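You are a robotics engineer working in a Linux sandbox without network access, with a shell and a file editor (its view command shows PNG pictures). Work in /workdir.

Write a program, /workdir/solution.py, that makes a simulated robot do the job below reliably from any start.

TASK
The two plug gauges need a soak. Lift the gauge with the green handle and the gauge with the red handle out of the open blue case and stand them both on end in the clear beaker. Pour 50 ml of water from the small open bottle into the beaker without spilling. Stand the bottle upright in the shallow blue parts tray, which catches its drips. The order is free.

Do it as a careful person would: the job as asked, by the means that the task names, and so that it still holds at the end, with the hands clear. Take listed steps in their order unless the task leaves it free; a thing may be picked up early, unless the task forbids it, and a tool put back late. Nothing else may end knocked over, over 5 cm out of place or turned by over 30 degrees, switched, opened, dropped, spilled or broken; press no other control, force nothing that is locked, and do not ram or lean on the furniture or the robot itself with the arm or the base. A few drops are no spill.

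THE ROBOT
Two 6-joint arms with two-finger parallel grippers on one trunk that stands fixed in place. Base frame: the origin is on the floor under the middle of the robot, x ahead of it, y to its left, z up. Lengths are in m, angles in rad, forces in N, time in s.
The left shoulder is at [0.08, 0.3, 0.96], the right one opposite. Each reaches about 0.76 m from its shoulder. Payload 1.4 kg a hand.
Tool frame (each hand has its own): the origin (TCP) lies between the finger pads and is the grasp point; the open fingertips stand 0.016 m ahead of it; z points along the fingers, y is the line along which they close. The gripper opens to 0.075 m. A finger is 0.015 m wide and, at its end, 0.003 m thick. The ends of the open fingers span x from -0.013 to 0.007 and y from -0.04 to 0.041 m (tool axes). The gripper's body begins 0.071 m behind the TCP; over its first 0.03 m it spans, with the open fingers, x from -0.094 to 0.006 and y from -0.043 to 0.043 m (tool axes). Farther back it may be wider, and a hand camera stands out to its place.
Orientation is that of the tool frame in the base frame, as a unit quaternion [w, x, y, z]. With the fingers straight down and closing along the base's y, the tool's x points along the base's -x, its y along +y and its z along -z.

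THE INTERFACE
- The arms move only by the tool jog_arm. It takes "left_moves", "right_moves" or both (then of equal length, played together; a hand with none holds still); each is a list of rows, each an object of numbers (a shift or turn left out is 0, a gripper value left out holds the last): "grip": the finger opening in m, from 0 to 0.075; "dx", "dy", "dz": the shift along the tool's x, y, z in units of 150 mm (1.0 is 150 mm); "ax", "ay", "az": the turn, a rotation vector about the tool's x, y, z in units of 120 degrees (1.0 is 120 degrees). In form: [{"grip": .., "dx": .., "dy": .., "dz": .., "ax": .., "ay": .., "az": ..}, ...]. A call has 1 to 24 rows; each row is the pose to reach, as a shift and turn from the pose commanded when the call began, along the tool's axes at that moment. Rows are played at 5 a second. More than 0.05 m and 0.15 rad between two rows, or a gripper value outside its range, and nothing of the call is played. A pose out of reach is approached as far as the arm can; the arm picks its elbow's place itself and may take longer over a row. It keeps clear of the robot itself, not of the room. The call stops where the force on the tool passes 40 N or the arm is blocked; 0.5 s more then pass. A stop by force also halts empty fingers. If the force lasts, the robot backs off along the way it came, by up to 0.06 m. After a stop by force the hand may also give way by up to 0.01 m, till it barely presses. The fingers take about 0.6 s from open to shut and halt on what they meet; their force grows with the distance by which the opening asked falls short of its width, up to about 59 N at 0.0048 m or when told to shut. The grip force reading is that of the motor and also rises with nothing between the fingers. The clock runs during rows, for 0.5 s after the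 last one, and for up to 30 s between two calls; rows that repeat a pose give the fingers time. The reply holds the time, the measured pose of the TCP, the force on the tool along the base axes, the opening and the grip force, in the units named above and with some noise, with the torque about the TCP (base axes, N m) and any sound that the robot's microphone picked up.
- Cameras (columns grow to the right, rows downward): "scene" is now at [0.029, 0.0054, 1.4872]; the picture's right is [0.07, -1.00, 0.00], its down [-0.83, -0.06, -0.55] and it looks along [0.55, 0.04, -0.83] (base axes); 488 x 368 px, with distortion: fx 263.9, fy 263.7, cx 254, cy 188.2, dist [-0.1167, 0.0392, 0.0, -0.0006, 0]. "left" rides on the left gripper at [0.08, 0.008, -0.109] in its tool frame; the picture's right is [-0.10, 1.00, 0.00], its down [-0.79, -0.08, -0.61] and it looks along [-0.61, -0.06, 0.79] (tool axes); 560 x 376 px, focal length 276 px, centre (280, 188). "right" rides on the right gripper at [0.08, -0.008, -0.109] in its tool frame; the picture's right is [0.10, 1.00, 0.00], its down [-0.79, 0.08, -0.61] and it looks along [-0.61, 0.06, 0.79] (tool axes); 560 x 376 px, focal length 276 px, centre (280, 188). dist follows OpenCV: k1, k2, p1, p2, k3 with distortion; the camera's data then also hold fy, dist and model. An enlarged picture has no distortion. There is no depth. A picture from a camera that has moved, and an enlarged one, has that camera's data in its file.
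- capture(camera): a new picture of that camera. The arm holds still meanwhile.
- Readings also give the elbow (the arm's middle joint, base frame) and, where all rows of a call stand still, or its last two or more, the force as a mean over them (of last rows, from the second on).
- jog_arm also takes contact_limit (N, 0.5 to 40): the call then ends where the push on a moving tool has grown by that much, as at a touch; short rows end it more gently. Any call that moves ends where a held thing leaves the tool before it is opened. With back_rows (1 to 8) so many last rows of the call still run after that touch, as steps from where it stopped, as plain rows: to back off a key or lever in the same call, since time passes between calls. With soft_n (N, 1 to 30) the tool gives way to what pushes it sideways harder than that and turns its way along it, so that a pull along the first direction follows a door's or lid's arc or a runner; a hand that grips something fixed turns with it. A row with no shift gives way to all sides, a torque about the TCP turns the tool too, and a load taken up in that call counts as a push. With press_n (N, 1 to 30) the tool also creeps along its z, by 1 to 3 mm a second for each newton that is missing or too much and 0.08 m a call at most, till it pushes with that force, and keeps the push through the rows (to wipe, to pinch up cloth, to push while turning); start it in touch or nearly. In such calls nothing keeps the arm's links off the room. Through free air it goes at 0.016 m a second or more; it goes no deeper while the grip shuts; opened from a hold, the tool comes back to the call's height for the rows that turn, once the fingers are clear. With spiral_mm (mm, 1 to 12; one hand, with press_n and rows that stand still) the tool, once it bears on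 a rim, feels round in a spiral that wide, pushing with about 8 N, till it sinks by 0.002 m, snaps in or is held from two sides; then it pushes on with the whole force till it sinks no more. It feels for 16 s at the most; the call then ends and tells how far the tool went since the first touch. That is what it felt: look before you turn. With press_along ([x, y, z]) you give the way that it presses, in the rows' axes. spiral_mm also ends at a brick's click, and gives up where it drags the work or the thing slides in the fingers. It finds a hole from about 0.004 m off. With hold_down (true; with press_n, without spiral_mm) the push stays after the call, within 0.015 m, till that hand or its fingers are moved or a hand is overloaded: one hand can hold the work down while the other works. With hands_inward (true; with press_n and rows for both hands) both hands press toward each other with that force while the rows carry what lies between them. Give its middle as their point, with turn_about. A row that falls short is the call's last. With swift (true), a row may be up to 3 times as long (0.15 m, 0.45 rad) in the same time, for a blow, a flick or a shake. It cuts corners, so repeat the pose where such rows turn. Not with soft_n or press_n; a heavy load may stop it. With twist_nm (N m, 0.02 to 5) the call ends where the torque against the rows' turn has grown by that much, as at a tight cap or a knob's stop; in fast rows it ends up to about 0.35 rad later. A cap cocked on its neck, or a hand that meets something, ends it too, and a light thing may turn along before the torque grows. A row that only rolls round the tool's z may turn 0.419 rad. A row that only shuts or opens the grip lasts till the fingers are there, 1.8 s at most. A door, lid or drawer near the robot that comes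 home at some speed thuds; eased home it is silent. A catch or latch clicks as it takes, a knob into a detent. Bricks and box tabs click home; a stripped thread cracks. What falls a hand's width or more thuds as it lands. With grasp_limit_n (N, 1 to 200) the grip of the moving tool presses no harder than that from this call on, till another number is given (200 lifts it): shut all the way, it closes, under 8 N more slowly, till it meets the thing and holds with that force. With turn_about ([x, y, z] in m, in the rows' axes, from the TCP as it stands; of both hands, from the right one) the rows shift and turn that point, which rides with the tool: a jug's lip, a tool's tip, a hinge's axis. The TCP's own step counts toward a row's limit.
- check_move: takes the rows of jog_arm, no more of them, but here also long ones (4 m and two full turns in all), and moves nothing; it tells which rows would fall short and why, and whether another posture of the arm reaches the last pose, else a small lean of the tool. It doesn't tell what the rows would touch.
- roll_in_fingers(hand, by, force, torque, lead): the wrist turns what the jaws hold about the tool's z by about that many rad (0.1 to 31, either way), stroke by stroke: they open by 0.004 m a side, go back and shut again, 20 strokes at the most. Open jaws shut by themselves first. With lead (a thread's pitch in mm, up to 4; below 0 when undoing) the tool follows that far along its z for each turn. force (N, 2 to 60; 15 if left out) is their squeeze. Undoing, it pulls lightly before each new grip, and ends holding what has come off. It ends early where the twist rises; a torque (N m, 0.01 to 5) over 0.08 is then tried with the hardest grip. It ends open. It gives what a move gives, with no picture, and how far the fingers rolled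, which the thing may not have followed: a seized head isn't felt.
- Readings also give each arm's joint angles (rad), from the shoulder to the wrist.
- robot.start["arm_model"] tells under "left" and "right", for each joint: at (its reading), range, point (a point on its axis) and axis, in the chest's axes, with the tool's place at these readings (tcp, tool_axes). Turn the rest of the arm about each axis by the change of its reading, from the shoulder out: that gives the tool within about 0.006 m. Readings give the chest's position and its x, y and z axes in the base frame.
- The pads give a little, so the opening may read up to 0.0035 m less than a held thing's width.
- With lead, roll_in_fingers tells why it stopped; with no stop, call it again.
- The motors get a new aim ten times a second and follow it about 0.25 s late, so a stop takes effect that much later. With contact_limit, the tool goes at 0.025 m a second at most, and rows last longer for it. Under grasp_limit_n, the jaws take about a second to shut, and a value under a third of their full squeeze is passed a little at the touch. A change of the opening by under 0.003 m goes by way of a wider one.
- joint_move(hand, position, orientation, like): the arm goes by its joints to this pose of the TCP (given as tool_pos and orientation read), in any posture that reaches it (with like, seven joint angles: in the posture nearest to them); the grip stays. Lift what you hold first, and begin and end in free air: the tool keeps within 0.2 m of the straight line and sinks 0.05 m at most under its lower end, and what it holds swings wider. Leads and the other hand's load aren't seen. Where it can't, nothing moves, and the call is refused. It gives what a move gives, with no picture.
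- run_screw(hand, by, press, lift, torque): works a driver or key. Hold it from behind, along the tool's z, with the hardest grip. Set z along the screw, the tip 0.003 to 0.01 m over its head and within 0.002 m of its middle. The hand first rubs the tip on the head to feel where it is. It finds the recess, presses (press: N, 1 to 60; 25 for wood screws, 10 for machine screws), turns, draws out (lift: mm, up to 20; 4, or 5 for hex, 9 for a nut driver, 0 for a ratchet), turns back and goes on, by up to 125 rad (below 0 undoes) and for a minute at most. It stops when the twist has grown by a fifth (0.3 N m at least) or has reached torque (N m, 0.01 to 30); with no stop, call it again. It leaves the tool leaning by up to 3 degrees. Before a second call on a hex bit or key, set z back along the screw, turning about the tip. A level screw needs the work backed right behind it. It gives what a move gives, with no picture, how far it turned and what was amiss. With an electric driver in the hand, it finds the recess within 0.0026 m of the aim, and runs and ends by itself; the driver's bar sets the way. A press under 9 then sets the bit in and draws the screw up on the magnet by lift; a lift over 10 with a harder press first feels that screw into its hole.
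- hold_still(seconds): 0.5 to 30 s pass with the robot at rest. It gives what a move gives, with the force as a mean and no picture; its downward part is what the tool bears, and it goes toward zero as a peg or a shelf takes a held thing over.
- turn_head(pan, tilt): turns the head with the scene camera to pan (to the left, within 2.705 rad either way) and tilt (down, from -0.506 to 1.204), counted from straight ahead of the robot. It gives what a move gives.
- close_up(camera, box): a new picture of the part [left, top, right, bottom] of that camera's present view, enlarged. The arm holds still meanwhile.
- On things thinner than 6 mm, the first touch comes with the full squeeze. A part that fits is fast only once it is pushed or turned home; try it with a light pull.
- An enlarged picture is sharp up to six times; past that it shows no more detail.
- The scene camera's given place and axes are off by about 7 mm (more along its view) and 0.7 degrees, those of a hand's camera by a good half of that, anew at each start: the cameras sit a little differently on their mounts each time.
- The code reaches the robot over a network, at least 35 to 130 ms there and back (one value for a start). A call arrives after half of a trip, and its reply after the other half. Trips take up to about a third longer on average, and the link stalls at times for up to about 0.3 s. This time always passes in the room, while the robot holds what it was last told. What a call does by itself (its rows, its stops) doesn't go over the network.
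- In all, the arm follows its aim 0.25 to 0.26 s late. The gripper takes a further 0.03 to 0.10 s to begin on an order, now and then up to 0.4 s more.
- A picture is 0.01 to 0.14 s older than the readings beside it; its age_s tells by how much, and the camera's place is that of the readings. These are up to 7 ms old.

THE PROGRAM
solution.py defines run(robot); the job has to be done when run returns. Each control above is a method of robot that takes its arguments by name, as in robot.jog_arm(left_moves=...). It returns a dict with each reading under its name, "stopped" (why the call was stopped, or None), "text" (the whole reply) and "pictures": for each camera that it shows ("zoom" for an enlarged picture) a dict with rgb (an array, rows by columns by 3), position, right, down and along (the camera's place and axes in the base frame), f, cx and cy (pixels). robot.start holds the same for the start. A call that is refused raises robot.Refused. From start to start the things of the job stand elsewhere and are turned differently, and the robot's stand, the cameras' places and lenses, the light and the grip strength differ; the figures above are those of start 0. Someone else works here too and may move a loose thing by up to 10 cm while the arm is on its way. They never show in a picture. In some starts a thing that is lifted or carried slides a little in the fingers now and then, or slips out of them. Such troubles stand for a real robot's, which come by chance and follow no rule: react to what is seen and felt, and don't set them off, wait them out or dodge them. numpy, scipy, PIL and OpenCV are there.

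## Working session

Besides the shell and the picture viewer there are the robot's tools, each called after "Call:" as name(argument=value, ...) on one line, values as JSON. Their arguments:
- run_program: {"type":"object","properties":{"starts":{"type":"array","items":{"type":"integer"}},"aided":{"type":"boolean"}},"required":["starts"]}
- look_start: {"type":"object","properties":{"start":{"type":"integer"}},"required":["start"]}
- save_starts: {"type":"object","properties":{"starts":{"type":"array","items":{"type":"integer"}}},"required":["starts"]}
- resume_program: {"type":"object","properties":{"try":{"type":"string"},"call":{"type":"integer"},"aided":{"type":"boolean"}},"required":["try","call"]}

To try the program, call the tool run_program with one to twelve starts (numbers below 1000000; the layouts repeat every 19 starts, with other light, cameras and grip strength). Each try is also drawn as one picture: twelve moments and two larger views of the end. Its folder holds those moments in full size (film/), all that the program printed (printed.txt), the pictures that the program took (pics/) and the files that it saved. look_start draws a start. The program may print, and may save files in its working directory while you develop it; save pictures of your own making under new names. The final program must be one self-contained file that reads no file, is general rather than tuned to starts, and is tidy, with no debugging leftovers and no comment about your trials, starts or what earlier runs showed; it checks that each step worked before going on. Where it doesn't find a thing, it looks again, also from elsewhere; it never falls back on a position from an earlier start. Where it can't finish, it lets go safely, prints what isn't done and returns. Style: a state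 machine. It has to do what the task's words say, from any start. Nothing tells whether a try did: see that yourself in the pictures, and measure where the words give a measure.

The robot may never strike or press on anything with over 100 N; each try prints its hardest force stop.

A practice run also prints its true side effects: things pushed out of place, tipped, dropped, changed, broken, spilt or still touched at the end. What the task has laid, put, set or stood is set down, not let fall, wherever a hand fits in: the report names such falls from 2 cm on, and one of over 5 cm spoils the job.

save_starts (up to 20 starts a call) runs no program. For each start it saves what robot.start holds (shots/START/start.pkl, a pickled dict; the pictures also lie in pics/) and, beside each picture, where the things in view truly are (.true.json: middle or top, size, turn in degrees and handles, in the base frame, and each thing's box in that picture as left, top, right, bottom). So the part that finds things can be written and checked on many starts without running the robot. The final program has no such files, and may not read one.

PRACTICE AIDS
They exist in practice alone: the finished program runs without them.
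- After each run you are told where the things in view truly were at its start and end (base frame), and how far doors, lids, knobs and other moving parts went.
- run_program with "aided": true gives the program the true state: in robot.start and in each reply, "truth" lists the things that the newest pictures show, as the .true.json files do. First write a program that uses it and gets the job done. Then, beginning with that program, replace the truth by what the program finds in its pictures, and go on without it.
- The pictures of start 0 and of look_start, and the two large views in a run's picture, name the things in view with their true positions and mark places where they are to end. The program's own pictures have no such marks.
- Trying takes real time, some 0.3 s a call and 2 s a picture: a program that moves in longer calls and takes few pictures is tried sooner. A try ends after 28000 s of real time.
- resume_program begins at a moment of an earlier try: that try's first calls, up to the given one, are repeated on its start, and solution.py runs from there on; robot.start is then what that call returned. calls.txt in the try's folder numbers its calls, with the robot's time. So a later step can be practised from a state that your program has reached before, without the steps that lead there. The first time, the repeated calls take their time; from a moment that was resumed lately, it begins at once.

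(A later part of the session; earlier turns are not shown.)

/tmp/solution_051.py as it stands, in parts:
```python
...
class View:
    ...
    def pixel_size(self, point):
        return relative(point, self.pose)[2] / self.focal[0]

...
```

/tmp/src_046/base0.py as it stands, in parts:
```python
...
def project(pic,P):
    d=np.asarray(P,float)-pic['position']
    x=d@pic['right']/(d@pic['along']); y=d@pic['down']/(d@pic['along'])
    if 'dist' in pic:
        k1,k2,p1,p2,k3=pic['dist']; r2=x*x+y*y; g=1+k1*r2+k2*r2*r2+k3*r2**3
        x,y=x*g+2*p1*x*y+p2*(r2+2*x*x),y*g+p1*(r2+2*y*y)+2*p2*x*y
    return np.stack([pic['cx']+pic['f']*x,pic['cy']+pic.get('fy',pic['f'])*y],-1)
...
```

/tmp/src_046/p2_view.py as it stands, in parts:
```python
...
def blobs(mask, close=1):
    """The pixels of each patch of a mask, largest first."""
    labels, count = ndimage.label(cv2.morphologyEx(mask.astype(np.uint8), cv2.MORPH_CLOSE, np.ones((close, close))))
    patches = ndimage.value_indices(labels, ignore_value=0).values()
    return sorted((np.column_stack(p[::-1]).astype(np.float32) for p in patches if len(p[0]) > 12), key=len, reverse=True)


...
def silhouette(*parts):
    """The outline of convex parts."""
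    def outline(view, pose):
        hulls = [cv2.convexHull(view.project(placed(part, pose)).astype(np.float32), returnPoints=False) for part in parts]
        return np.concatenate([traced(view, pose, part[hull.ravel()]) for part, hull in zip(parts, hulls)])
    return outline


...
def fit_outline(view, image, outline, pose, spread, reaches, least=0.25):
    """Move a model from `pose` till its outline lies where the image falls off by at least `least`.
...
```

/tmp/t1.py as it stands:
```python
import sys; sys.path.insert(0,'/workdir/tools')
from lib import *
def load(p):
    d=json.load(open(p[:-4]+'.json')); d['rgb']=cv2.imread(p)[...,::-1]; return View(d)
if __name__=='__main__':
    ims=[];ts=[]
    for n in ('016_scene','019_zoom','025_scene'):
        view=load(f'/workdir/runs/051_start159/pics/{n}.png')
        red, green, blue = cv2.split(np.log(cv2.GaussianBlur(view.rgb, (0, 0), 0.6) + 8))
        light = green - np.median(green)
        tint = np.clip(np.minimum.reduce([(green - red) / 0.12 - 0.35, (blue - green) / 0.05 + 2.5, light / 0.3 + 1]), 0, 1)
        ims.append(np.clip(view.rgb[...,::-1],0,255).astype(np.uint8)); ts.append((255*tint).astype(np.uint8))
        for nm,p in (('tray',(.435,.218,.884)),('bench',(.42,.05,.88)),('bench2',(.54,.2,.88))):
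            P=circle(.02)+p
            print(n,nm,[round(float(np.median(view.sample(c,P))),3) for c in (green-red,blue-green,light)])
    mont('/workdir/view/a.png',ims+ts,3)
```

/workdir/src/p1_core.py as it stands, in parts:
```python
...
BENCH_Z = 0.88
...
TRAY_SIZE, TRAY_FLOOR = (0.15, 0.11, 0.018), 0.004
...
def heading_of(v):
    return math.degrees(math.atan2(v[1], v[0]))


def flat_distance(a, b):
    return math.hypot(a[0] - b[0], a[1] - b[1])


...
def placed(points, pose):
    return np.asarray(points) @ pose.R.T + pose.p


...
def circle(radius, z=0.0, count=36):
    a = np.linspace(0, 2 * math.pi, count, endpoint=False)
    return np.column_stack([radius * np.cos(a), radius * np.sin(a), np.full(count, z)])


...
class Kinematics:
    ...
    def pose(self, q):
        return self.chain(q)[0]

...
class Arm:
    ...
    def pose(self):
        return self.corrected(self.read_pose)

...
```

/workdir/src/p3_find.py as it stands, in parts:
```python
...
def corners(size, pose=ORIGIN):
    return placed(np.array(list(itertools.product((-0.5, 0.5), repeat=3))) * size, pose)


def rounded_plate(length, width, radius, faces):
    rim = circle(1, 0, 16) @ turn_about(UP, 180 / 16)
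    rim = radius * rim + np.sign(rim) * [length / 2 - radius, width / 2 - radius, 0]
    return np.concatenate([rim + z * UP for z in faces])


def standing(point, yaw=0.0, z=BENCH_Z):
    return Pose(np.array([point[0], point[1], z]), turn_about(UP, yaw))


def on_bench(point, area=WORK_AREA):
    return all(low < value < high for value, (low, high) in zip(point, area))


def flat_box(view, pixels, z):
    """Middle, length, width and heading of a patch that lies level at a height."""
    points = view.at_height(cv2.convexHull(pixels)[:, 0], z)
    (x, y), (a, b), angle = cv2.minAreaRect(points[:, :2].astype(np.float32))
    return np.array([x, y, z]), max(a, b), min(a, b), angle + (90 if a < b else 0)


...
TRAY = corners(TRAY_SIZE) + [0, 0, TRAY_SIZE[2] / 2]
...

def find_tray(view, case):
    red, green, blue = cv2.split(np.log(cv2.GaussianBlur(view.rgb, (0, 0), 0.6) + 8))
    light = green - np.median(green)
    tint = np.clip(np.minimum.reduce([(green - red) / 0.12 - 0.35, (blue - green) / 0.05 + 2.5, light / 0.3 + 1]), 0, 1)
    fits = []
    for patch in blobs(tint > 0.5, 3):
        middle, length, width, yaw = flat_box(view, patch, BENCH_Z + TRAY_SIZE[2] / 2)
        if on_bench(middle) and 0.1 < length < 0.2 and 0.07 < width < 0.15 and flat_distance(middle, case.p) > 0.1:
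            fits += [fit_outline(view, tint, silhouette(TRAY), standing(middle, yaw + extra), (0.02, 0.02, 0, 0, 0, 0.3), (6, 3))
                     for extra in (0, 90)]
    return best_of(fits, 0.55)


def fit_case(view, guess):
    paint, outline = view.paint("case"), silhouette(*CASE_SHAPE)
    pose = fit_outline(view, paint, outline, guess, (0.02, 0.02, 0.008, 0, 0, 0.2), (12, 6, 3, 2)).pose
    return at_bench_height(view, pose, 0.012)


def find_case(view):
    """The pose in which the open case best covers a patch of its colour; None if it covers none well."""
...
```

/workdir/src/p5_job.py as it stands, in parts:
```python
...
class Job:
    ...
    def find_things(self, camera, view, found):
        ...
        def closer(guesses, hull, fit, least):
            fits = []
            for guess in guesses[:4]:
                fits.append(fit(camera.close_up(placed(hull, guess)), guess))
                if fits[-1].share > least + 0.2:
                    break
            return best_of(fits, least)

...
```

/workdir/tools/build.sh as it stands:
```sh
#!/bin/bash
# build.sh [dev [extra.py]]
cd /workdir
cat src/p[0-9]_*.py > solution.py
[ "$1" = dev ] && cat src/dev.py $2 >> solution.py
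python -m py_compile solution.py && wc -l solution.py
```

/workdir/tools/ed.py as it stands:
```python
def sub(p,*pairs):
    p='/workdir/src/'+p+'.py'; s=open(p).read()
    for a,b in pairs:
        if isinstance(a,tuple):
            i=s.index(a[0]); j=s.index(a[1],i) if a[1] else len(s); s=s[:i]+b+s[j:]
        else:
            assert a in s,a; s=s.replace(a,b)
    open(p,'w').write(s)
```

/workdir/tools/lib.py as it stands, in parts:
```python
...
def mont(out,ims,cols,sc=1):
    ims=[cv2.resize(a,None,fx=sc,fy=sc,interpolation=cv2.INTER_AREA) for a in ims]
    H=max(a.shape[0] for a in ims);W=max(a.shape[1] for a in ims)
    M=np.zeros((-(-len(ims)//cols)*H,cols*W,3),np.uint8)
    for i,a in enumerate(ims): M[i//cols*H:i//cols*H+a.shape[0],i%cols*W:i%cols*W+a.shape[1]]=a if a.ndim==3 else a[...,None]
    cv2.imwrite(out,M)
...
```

View /workdir/view/a.png

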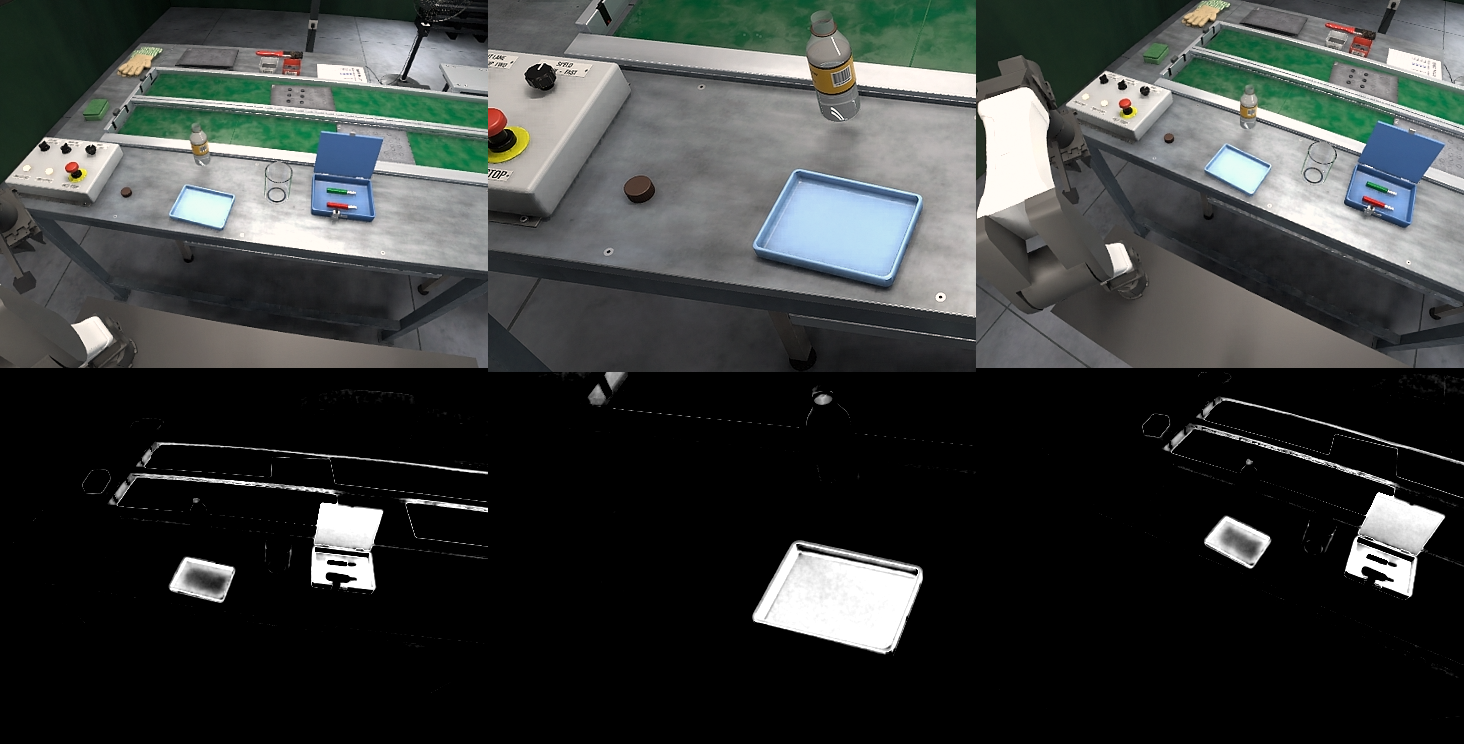

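```bash
cd /workdir; sed -n 139,197p src/p2_view.py; cat > /tmp/t2.py <<'E'
exec(open('/tmp/t1.py').read().split("if __name__")[0])
for n in ('016_scene','019_zoom','020_zoom','023_scene','025_scene','027_left','231_scene'):
    view=load(f'/workdir/runs/051_start159/pics/{n}.png')
    red, green, blue = cv2.split(np.log(cv2.GaussianBlur(view.rgb, (0, 0), 0.6) + 8))
    light = green - np.median(green)
    tint = np.clip(np.minimum.reduce([(green - red) / 0.12 - 0.35, (blue - green) / 0.05 + 2.5, light / 0.3 + 1]), 0, 1)
    for patch in blobs(tint > 0.5, 3):
        middle, length, width, yaw = flat_box(view, patch, BENCH_Z + TRAY_SIZE[2] / 2)
        if flat_distance(middle,(.435,.218))<.08 and length>.04:
            f=[fit_outline(view, tint, silhouette(TRAY), standing(middle, yaw + extra), (0.02, 0.02, 0, 0, 0, 0.3), (6, 3)) for extra in (0,90)]
            print(n,middle,round(length,3),round(width,3),round(yaw),[round(x.share,2) for x in f])
E
python /tmp/t2.py; grep -n "^TRAY\|def flat_box\|def best_of" -A6 src/p3_find.py | head -40
```

```text
def traced(view, pose, loop, count=80):
    """Evenly spread points of a model's closed loop, with their outward normals in the picture."""
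    loop = np.r_[loop, loop[:1]]
    pixels = view.project(placed(loop, pose))
    sides = np.diff(pixels, axis=0)
    run = np.r_[0, np.cumsum(np.linalg.norm(sides, axis=1))]
    marks = (np.arange(count) + 0.5) / count * run[-1]
    normals = sides[np.searchsorted(run, marks) - 1] @ [[0, -1], [1, 0]]
    normals *= math.copysign(1, cv2.contourArea(pixels.astype(np.float32), oriented=True))
    points = np.column_stack([np.interp(marks, run, c) for c in loop.T])
    return np.c_[points, normals / np.linalg.norm(normals, axis=1, keepdims=True)]


def silhouette(*parts):
    """The outline of convex parts."""
    def outline(view, pose):
        hulls = [cv2.convexHull(view.project(placed(part, pose)).astype(np.float32), returnPoints=False) for part in parts]
        return np.concatenate([traced(view, pose, part[hull.ravel()]) for part, hull in zip(parts, hulls)])
    return outline


def tamed(misses):
    """Misses with the large ones made small, so that they can't rule a fit."""
    return np.sign(misses) * np.sqrt(np.log1p(misses ** 2))


def fit_outline(view, image, outline, pose, spread, reaches, least=0.25):
    """Move a model from `pose` till its outline lies where the image falls off by at least `least`.

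    `spread` is how far it may shift along and turn about its own axes, `reaches` are the search widths in pixels, and
    the result's share is the part of the outline that was met.
    """
    spread, change, share = np.array(spread, float), np.zeros(6), 0.0

    def moved(c):
        return Pose(pose.p + pose.R @ (c * spread)[:3], pose.R @ turn((c * spread)[3:]))

    for reach in reaches:
        points, normals = np.hsplit(outline(view, moved(change)), [3])
        pixels = view.project(placed(points, moved(change)))
        steps = np.arange(-reach - 3, reach + 3.1, 0.25)
        strips = pixels[:, None] + normals[:, None] * steps[:, None]
        values = ndimage.map_coordinates(image, [strips[..., 1], strips[..., 0]], order=1, mode="nearest")
        fall = -14 * ndimage.gaussian_filter1d(values, 4, axis=1, order=1, mode="nearest")
        fall[:, np.abs(steps) > reach] = 0
        best = np.argmax(fall * (1 - 0.4 * np.abs(steps) / reach), axis=1)
        peak = np.maximum(fall - 0.6 * fall[np.arange(len(best)), best, None], 0) * (np.abs(steps - steps[best, None]) < 2.5)
        offset = peak @ steps / np.maximum(peak.sum(axis=1), 1e-9)
        met = (fall.max(axis=1) > least) & view.shows(placed(points, moved(change)), 2)
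        if met.sum() < 10:
            return Fit(moved(change), 0.0)
        edges, scale = pixels + normals * offset[:, None], max(reach / 4, 0.5)

        def misses(c):
            return ((view.project(placed(points[met], moved(c))) - edges[met]) * normals[met]).sum(axis=1)

        change = least_squares(lambda c: np.r_[tamed(misses(c) / scale), c], change, max_nfev=15).x
        share = (np.abs(misses(change)) < 2 * scale).sum() / len(points)
    return Fit(moved(change), share)
016_scene [0.4284 0.2066 0.889 ] 0.152 0.114 83 [np.float64(0.49), np.float64(0.41)]
019_zoom [0.433  0.2059 0.889 ] 0.152 0.109 83 [np.float64(0.46), 0.0]
020_zoom [0.4335 0.2066 0.889 ] 0.152 0.109 83 [np.float64(0.44), 0.0]
023_scene [0.4288 0.2053 0.889 ] 0.152 0.112 83 [np.float64(0.49), np.float64(0.4)]
025_scene [0.4282 0.2067 0.889 ] 0.151 0.114 84 [np.float64(0.51), np.float64(0.21)]
027_left [0.4394 0.2247 0.889 ] 0.133 0.121 82 [np.float64(0.4), np.float64(0.19)]
231_scene [0.4286 0.2064 0.889 ] 0.151 0.117 82 [np.float64(0.55), np.float64(0.42)]
23:def flat_box(view, pixels, z):
24-    """Middle, length, width and heading of a patch that lies level at a height."""
25-    points = view.at_height(cv2.convexHull(pixels)[:, 0], z)
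26-    (x, y), (a, b), angle = cv2.minAreaRect(points[:, :2].astype(np.float32))
27-    return np.array([x, y, z]), max(a, b), min(a, b), angle + (90 if a < b else 0)
28-
29-
--
39:def best_of(fits, least):
40-    """The pose of the best fit, or None if even that is poor."""
41-    best = best_fit(fits)
42-    return best.pose if best.share >= least else None
43-
44-
45-# Models. The bottle, the beaker, the tray and the case have their origin in the middle of their foot, with z up; x points
--
47:TRAY = corners(TRAY_SIZE) + [0, 0, TRAY_SIZE[2] / 2]
48-CASE_BOX = Pose(np.array([0, 0, CASE_SIZE[2] / 2]), np.eye(3))
49-CASE_LID = Pose(np.array([0.087, 0, 0.091]), turn_about([0, 1, 0], LID_OPEN - 90))
50-CASE_SHAPE = (rounded_plate(0.126, 0.163, 0.0085, (0.001, 0.027)) + [0.001, 0, 0],
51-              placed(rounded_plate(0.125, 0.162, 0.006, (-0.002, 0.002)) @ turn_about([0, -1, 0], 90), CASE_LID) - 0.004 * UP)
52-HANDLE = np.array([(end * HANDLE_LENGTH / 2, y, z) for end in (-1, 1) for y, z, _ in circle(HANDLE_FLATS / 3 ** 0.5, 0, 6)])
53-GAUGE = np.array([(x, y, z) for x in np.linspace(0, GAUGE_LENGTH, 11) - HANDLE_LENGTH / 2
```

```bash
cd /workdir; cat > /tmp/t3.py <<'E'
exec(open('/tmp/t1.py').read().split("if __name__")[0])
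from multiprocessing import Pool
def cands(view):
    red, green, blue = cv2.split(np.log(cv2.GaussianBlur(view.rgb, (0, 0), 0.6) + 8))
    light = green - np.median(green)
    tint = np.clip(np.minimum.reduce([(green - red) / 0.12 - 0.35, (blue - green) / 0.05 + 2.5, light / 0.3 + 1]), 0, 1)
    out=[]
    for patch in blobs(tint > 0.5, 3):
        middle, length, width, yaw = flat_box(view, patch, BENCH_Z + TRAY_SIZE[2] / 2)
        if on_bench(middle) and 0.1 < length < 0.2 and 0.07 < width < 0.15 and middle[1]>0:
            f=[fit_outline(view, tint, silhouette(TRAY), standing(middle, yaw + extra), (0.02, 0.02, 0, 0, 0, 0.3), (6, 3)) for extra in (0,90)]
            out.append((standing(middle,yaw),f))
    return tint,out
ims=[]
for n,sc in (('016_scene',8),('019_zoom',3)):
    view=load(f'/workdir/runs/051_start159/pics/{n}.png'); tint,c=cands(view)
    img=cv2.cvtColor(cv2.resize((255*tint).astype(np.uint8),None,fx=sc,fy=sc,interpolation=cv2.INTER_CUBIC),cv2.COLOR_GRAY2BGR)
    g,f=c[0]
    for p,col in ((g,(0,0,255)),(f[0].pose,(0,255,0))):
        for u,v in view.project(placed(silhouette(TRAY)(view,p)[:,:3],p)): cv2.circle(img,(int((u+.5)*sc),int((v+.5)*sc)),2,col,-1)
    u,v=(view.project(g.p[None])[0]*sc).astype(int); ims.append(img[v-230:v+230,u-320:u+320]); print(g.p,f[0].pose.p,heading_of(f[0].pose.R[:,0]))
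mont('/workdir/view/a.png',ims,2)
def one(d):
    p=sorted(glob.glob(d+'/pics/*_scene.png')); r=[]
    for q in (p[1],p[-1]):
        r.append([[round(float(x.share),2) for x in f] for g,f in cands(load(q))[1]])
    return os.path.basename(d)[-3:]+str(r).replace(' ','')
print(*Pool(4).map(one,sorted(glob.glob('/workdir/runs/051*')+glob.glob('/workdir/runs/04[469]*'))))
E
python /tmp/t3.py
```

```text
[0.4284 0.2066 0.88  ] [0.4315 0.2063 0.88  ] 83.2953041684183
[0.433  0.2059 0.88  ] [0.4384 0.2077 0.88  ] 82.93172114121359
110[[[1.0,0.25]],[[0.84,0.42]]] 112[[[1.0,0.24]],[[1.0,0.45]]] 113[[[0.96,0.44]],[[0.81,0.42]]] 114[[[0.95,0.45]],[[0.82,0.44]]] 115[[[0.99,0.41]],[[0.78,0.42]]] 116[[[0.99,0.25]],[[0.9,0.44]]] 117[[[0.97,0.44]],[[0.81,0.44]]] 119[[[0.99,0.46]],[[0.8,0.45]]] 121[[[0.88,0.44]],[[0.78,0.44]]] 123[[[0.74,0.45]],[[0.74,0.46]]] 126[[[0.93,0.44]],[[0.78,0.44]]] 127[[[0.95,0.41]],[[0.82,0.44]]] 118[[[0.91,0.46]],[[0.8,0.45]]] 120[[[0.99,0.3]],[[0.81,0.44]]] 122[[[0.85,0.44]],[[0.75,0.46]]] 124[[[0.95,0.44]],[[0.79,0.44]]] 125[[[0.99,0.44]],[[0.85,0.45]]] 128[[[0.97,0.41]],[[0.84,0.45]]] 129[[[0.96,0.42]],[[0.82,0.42]]] 130[[[0.72,0.24]],[[0.71,0.45]]] 131[[[0.82,0.41]],[[0.68,0.41]]] 132[[[0.95,0.44]],[[0.81,0.42]]] 133[[[0.96,0.45]],[[0.85,0.42]]] 134[[[0.97,0.46]],[[0.82,0.42]]] 135[[[0.97,0.3]],[[0.86,0.45]]] 136[[[0.96,0.44]],[[0.82,0.41]]] 137[[[0.89,0.44]],[[0.81,0.45]]] 138[[[0.97,0.42]],[[0.82,0.49]]] 139[[[0.96,0.42]],[[0.8,0.42]]] 140[[[0.97,0.44]],[[0.81,0.41]]] 141[[[0.9,0.41]],[[0.75,0.4]]] 142[[[0.97,0.44]],[[0.84,0.49]]] 143[[[0.97,0.45]],[[0.85,0.45]]] 144[[[0.86,0.42]],[[0.76,0.41]]] 145[[[0.99,0.45]],[[0.88,0.44]]] 146[[[0.71,0.42]],[[0.71,0.44]]] 147[[[0.99,0.42]],[[0.86,0.45]]] 148[[[0.99,0.41]],[[0.82,0.42]]] 149[[[0.94,0.41]],[[0.79,0.44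]]] 150[[[0.97,0.21]],[[0.82,0.3]]] 151[[[0.9,0.42]],[[0.76,0.44]]] 152[[[0.97,0.45]],[[0.85,0.46]]] 153[[[0.99,0.45]],[[0.81,0.42]]] 154[[[0.97,0.29]],[[0.85,0.45]]] 156[[[0.93,0.42]],[[0.81,0.42]]] 159[[[0.49,0.41]],[[0.49,0.4]]] 162[[[0.94,0.45]],[[0.81,0.44]]] 165[[[0.41,0.41]],[]]
```

View /workdir/view/a.png

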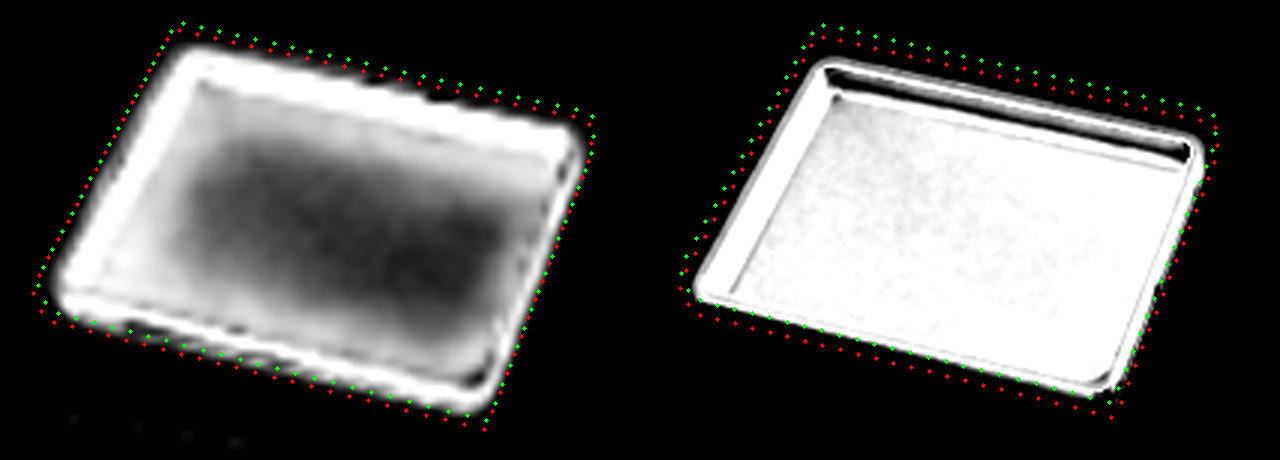

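```bash
cd /workdir; grep -n "def rounded_plate" -A8 src/p3_find.py; cat > /tmp/e52.py <<'E'
exec(open('/workdir/tools/ed.py').read())
sub('p3_find',
("TRAY = corners(TRAY_SIZE) + [0, 0, TRAY_SIZE[2] / 2]\n","TRAY = corners(TRAY_SIZE) + [0, 0, TRAY_SIZE[2] / 2]\nTRAY_RIM = rounded_plate(*TRAY_SIZE[:2], 0.008, (TRAY_SIZE[2] - 0.003, TRAY_SIZE[2]))\n"),
("def find_tray(view, case):\n",'def find_tray(view, case):\n    """The tray\'s pose from its outline, or from that of its rim where its walls are too dark to show their tint."""\n'),
("""            fits += [fit_outline(view, tint, silhouette(TRAY), standing(middle, yaw + extra), (0.02, 0.02, 0, 0, 0, 0.3), (6, 3))
                     for extra in (0, 90)]
""","""            reach = max(round(0.008 / view.pixel_size(middle)), 3)
            for shape, extra in itertools.product((TRAY, TRAY_RIM), (0, 90)):
                guess = standing(middle, yaw + extra)
                fits.append(fit_outline(view, tint, silhouette(shape), guess, (0.02, 0.02, 0, 0, 0, 0.3), (2 * reach, reach)))
"""))
E
python /tmp/e52.py; cat > /tmp/t4.py <<'E'
exec(open('/tmp/t1.py').read().split("if __name__")[0])
from multiprocessing import Pool
import importlib.util
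sp=importlib.util.spec_from_file_location('old','/tmp/solution_051.py'); old=importlib.util.module_from_spec(sp); sp.loader.exec_module(old)
_b=best_of; LAST=[]
def best_of(f,l): LAST[:]=f; return _b(f,l)
def one(d):
    p=sorted(glob.glob(d+'/pics/*_scene.png')); r=[]; case=find_case(load(p[1])); ps=[p[1],p[-1]]
    if d.endswith('159'): ps+=[f'{d}/pics/{n}.png' for n in ('019_zoom','020_zoom','021_zoom','023_scene','025_scene','027_left','032_right','525_zoom','526_zoom')]
    if d.endswith('165'): ps+=sorted(glob.glob(d+'/pics/*_zoom.png'))[2:4]+sorted(glob.glob(d+'/pics/*_zoom.png'))[-4:]
    for q in ps:
        v=load(q); a=find_tray(v,case); sh=[x.share for x in LAST]; b=old.find_tray(v,case)
        t=f"{max(sh[::2],default=0):.2f}/{max(sh[1::2],default=0):.2f}".replace('0.','.')
        if a and b: t+=f" d{1000*flat_distance(a.p,b.p):.0f}"+('TURNED' if abs(a.R[:,0]@b.R[:,0])<.99 else '')
        else: t+=f" new:{a and (a.p[:2].round(3).tolist(),round(heading_of(a.R[:,0])))} old:{b and 'found'}"
        r.append(t)
    return os.path.basename(d)[-3:]+'['+', '.join(r)+']'
print(*Pool(4).map(one,sorted(glob.glob('/workdir/runs/051*')+glob.glob('/workdir/runs/04[469]*'))))
E
time python /tmp/t4.py
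```

```text
9:def rounded_plate(length, width, radius, faces):
10-    rim = circle(1, 0, 16) @ turn_about(UP, 180 / 16)
11-    rim = radius * rim + np.sign(rim) * [length / 2 - radius, width / 2 - radius, 0]
12-    return np.concatenate([rim + z * UP for z in faces])
13-
14-
15-def standing(point, yaw=0.0, z=BENCH_Z):
16-    return Pose(np.array([point[0], point[1], z]), turn_about(UP, yaw))
17-
110[.00/.00 d0, .00/.00 d0] 112[.00/.00 d0, .00/.00 d0] 113[.00/.00 d6, .00/.00 d7] 114[.00/.00 d6, .00/.00 d8] 115[.00/.00 d6, .00/.00 d7] 116[.00/.00 d0, .00/.00 d0] 117[.00/.00 d0, .00/.00 d7] 119[.00/.00 d6, .00/.00 d7] 121[.00/.00 d6, .00/.00 d8] 123[.00/.00 d6, .00/.00 d7] 126[.00/.00 d7, .00/.00 d8] 127[.00/.00 d7, .00/.00 d8] 118[.00/.00 d6, .00/.00 d7] 120[.00/.00 d0, .00/.00 d0] 122[.00/.00 d5, .00/.00 d7] 124[.00/.00 d7, .00/.00 d9] 125[.00/.00 d0, .00/.00 d0] 128[.00/.00 d5, .00/.00 d6] 129[.00/.00 d6, .00/.00 d0] 130[.00/.00 d9, .00/.00 d10] 131[.00/.00 d6, .00/.00 d7] 132[.00/.00 d6, .00/.00 d7] 133[.00/.00 d7, .00/.00 d8] 134[.00/.00 d6, .00/.00 d7] 135[.00/.00 d7, .00/.00 d9] 136[.00/.00 d0, .00/.00 d7] 137[.00/.00 d5, .00/.00 d7] 138[.00/.00 d6, .00/.00 d0] 139[.00/.00 d6, .00/.00 d7] 140[.00/.00 d0, .00/.00 d8] 141[.00/.00 d6, .00/.00 d8] 142[.00/.00 d6, .00/.00 d7] 143[.00/.00 d0, .00/.00 d9] 144[.00/.00 d6, .00/.00 d7] 145[.00/.00 d0, .00/.00 d0] 146[.00/.00 d8, .00/.00 d9] 147[.00/.00 d0, .00/.00 d0] 148[.00/.00 d0, .00/.00 d0] 149[.00/.00 d8, .00/.00 d9] 150[.00/.00 d6, .00/.00 d7] 151[.00/.00 d6, .00/.00 d7] 152[.00/.00 d0, .00/.00 d0] 153[.00/.00 d6, .00/.00 d7] 154[.00/.00 d7, .00/.00 d9] 156[.00/.00 d0, .00/.00 d8] 159[.00/.00 new:([0.424, 0.203], 83) old:None, .00/.00 new:([0.424, 0.204], 83) old:None, .00/.00 new:([0.429, 0.204], 83) old:None, .00/.00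 new:([0.428, 0.206], 85) old:None, .00/.00 new:None old:None, .00/.00 new:([0.425, 0.202], 83) old:None, .00/.00 new:([0.423, 0.204], 83) old:None, .00/.00 new:([0.431, 0.214], 81) old:None, .00/.00 new:None old:None, .00/.00 new:([0.429, 0.204], 83) old:None, .00/.00 new:([0.43, 0.205], 83) old:None] 162[.00/.00 d7, .00/.00 d8] 165[.00/.00 new:None old:None, .00/.00 new:None old:None, .00/.00 new:([0.463, 0.127], 18) old:None, .00/.00 d10, .00/.00 new:([0.468, 0.127], 18) old:None, .00/.00 d10, .00/.00 new:None old:None, .00/.00 new:None old:None]
real	0m10.621s
user	0m17.155s
sys	0m0.775s
```

```bash
cd /workdir; cat > /tmp/e53.py <<'E'
exec(open('/workdir/tools/ed.py').read())
sub('p3_find',
(("    fits = []\n    for patch in blobs(tint > 0.5, 3):","def fit_case("),
"""    guesses = []
    for patch in blobs(tint > 0.5, 3):
        middle, length, width, yaw = flat_box(view, patch, BENCH_Z + TRAY_SIZE[2] / 2)
        if on_bench(middle) and 0.1 < length < 0.2 and 0.07 < width < 0.15 and flat_distance(middle, case.p) > 0.1:
            guesses += [standing(middle, yaw), standing(middle, yaw + 90)]

    def fits(shape):
        reaches = [max(int(0.008 / view.pixel_size(guess.p)), 3) for guess in guesses]
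        return [fit_outline(view, tint, silhouette(shape), guess, (0.02, 0.02, 0, 0, 0, 0.3), (2 * reach, reach))
                for guess, reach in zip(guesses, reaches)]

    return best_of(fits(TRAY), 0.55) or best_of(fits(TRAY_RIM), 0.55)


"""))
E
python /tmp/e53.py; python /tmp/t4.py | sed 's/\.00\/\.00 //g'; for k in 162 165; do ls runs/051_start$k/pics | grep png | tr '\n' ' ' | sed 's/.png//g; s/_scene/S/g; s/_zoom/z/g; s/_left/L/g; s/_right/R/g' | cut -c400-1300; echo; done; cat /tmp/m1.py
```

```text
110[d0, d0] 112[d0, d0] 113[d0, d0] 114[d0, d0] 115[d0, d0] 116[d0, d0] 117[d0, d0] 119[d0, d0] 121[d0, d0] 123[d0, d0] 126[d0, d0] 127[d0, d0] 118[d0, d0] 120[d0, d0] 122[d0, d0] 124[d0, d0] 125[d0, d0] 128[d0, d0] 129[d0, d0] 130[d0, d0] 131[d0, d0] 132[d0, d0] 133[d0, d0] 134[d0, d0] 135[d0, d0] 136[d0, d0] 137[d0, d0] 138[d0, d0] 139[d0, d0] 140[d0, d0] 141[d0, d0] 142[d0, d0] 143[d0, d0] 144[d0, d0] 145[d0, d0] 146[d0, d0] 147[d0, d0] 148[d0, d0] 149[d0, d0] 150[d0, d0] 151[d0, d0] 152[d0, d0] 153[d0, d0] 154[d0, d0] 156[d0, d0] 159[new:([0.424, 0.203], 83) old:None, new:([0.424, 0.204], 83) old:None, new:([0.429, 0.204], 83) old:None, new:([0.428, 0.206], 85) old:None, new:None old:None, new:([0.425, 0.202], 83) old:None, new:([0.423, 0.204], 83) old:None, new:([0.441, 0.212], 81) old:None, new:None old:None, new:([0.429, 0.204], 83) old:None, new:([0.43, 0.205], 83) old:None] 162[d0, d0] 165[new:None old:None, new:None old:None, new:([0.472, 0.13], 18) old:None, d0, new:([0.477, 0.13], 18) old:None, d0, new:None old:None, new:None old:None]
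 192z 193S 194z 195z 197S 199R 204R 214R 223R 224S 236R 239R 252R 255S 256L 257z 258z 259L 260z 261z 265R 266S 267z 268z 271R 272S 273z 274z 277S 278z 279z 287S 288z 289z 290z 292S 293L 294z 295z 296L 297z 298z 301R 302S 303z 304z 307S 308z 309z 325S 326z 327z 328z 329S 330z 332S 337R 340R 349R 359R 360S 374R 379R 390R 392S 393L 394z 395z 396L 397z 398z 402R 403S 404z 405z 408S 409z 410z 425S 426z 427z 428z 429z 430z 431z 432z 

 180S 181z 182z 184S 187R 190R 204R 214R 215S 229R 244R 249S 250L 251z 252z 253L 254z 255z 260R 261S 262z 263z 266R 267S 268z 269z 272S 273z 274z 290S 291z 292z 293z 294z 295z 296z 297z 298z 299z 300z 301z 302z 303S 304z 306S 311R 315S 316z 317z 318z 319z 320z 321z 322z 323z 324z 325z 326z 327z 328S 329z 332S 337R 342R 354R 362R 363S 376S 377z 378z 379z 380z 381z 382z 383z 384z 385z 386z 387z 388z 389S 390z 392S 395R 398R 413R 416S 417L 418z 419z 420L 421z 422z 426R 427S 428z 429z 436S 437z 438z 439z 440z 441z 442z 443z 444z 445z 446z 447z 448z 451S 452L 453z 454z 455L 456z 457z 460R 461S 462z 463z 466S 467z 468z 475S 476z 477z 478z 479z 480z 481z 482z 483z 484z 485z 486z 487z 489S 490L 491z 492z 493L 494z 495z 498R 499S 500z 501z 504S 505z 506z 519S 520z 521z 522z 523z 524z 525z 526z 527z 528z 529z 530z 531z 532z 533z 

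import sys,cv2,numpy as np,glob
cols=int(sys.argv[1]); ims=[]
for a in sys.argv[2:]:
    run,idx=a.split(':')
    for i in idx.split(','):
        f=glob.glob(f'/workdir/runs/{run}/pics/{int(i):03d}_*.png')[0]
        im=cv2.imread(f); s=min(400/im.shape[1],400/im.shape[0]); im=cv2.resize(im,None,fx=s,fy=s,interpolation=cv2.INTER_AREA)
        t=np.zeros((400,400,3),np.uint8); t[:im.shape[0],:im.shape[1]]=im
        cv2.putText(t,f'{run[-3:]} {i}',(4,16),0,0.55,(0,255,255),2); ims.append(t)
while len(ims)%cols: ims.append(np.zeros_like(ims[0]))
cv2.imwrite('/workdir/view/a.png',np.vstack([np.hstack(ims[i:i+cols]) for i in range(0,len(ims),cols)]))
```

```bash
cd /workdir; python /tmp/m1.py 4 051_start162:267,268,278,279 051_start165:428,429,467,468; python -c "
import cv2,numpy as np
a=cv2.imread('view/a.png'); cv2.imwrite('view/a.png',np.vstack([a[:305],a[400:705]]))"
```

```text
(no output)
```

View /workdir/view/a.png

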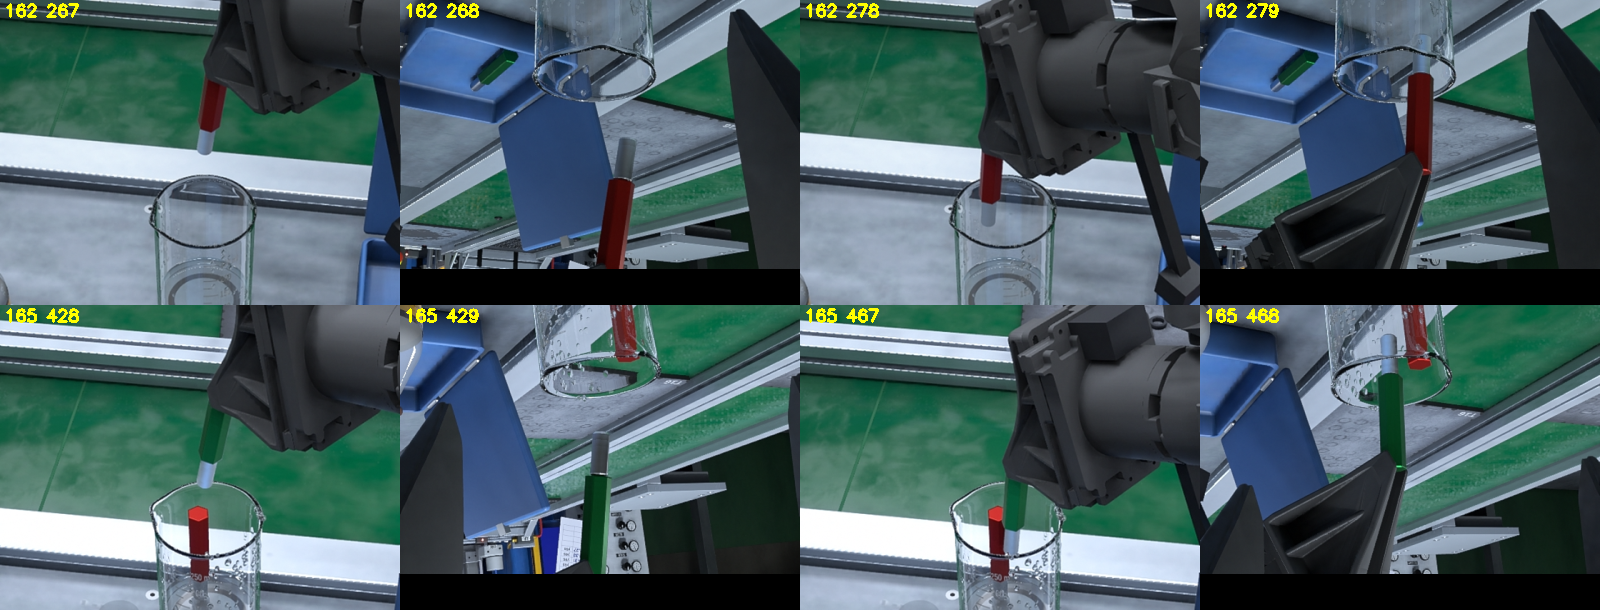

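```bash
cd /workdir; tools/build.sh; awk 'length>130' solution.py; python -m pyflakes solution.py 2>&1 | head; grep -n -i "open(\|pickle\|truth\|\bstart [0-9]\|trial" solution.py; diff solution.py /tmp/solution_051.py; cp solution.py /tmp/solution_052.py
```

```text
2097 solution.py
python3.13: No module named pyflakes
703d702
< TRAY_RIM = rounded_plate(*TRAY_SIZE[:2], 0.008, (TRAY_SIZE[2] - 0.003, TRAY_SIZE[2]))
716d714
<     """The tray's pose from its outline, or from that of its rim where its walls are too dark to show their tint."""
720c718
<     guesses = []
---
>     fits = []
724,731c722,724
<             guesses += [standing(middle, yaw), standing(middle, yaw + 90)]
< 
<     def fits(shape):
<         reaches = [max(int(0.008 / view.pixel_size(guess.p)), 3) for guess in guesses]
<         return [fit_outline(view, tint, silhouette(shape), guess, (0.02, 0.02, 0, 0, 0, 0.3), (2 * reach, reach))
<                 for guess, reach in zip(guesses, reaches)]
< 
<     return best_of(fits(TRAY), 0.55) or best_of(fits(TRAY_RIM), 0.55)
---
>             fits += [fit_outline(view, tint, silhouette(TRAY), standing(middle, yaw + extra), (0.02, 0.02, 0, 0, 0, 0.3), (6, 3))
>                      for extra in (0, 90)]
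>     return best_of(fits, 0.55)
```

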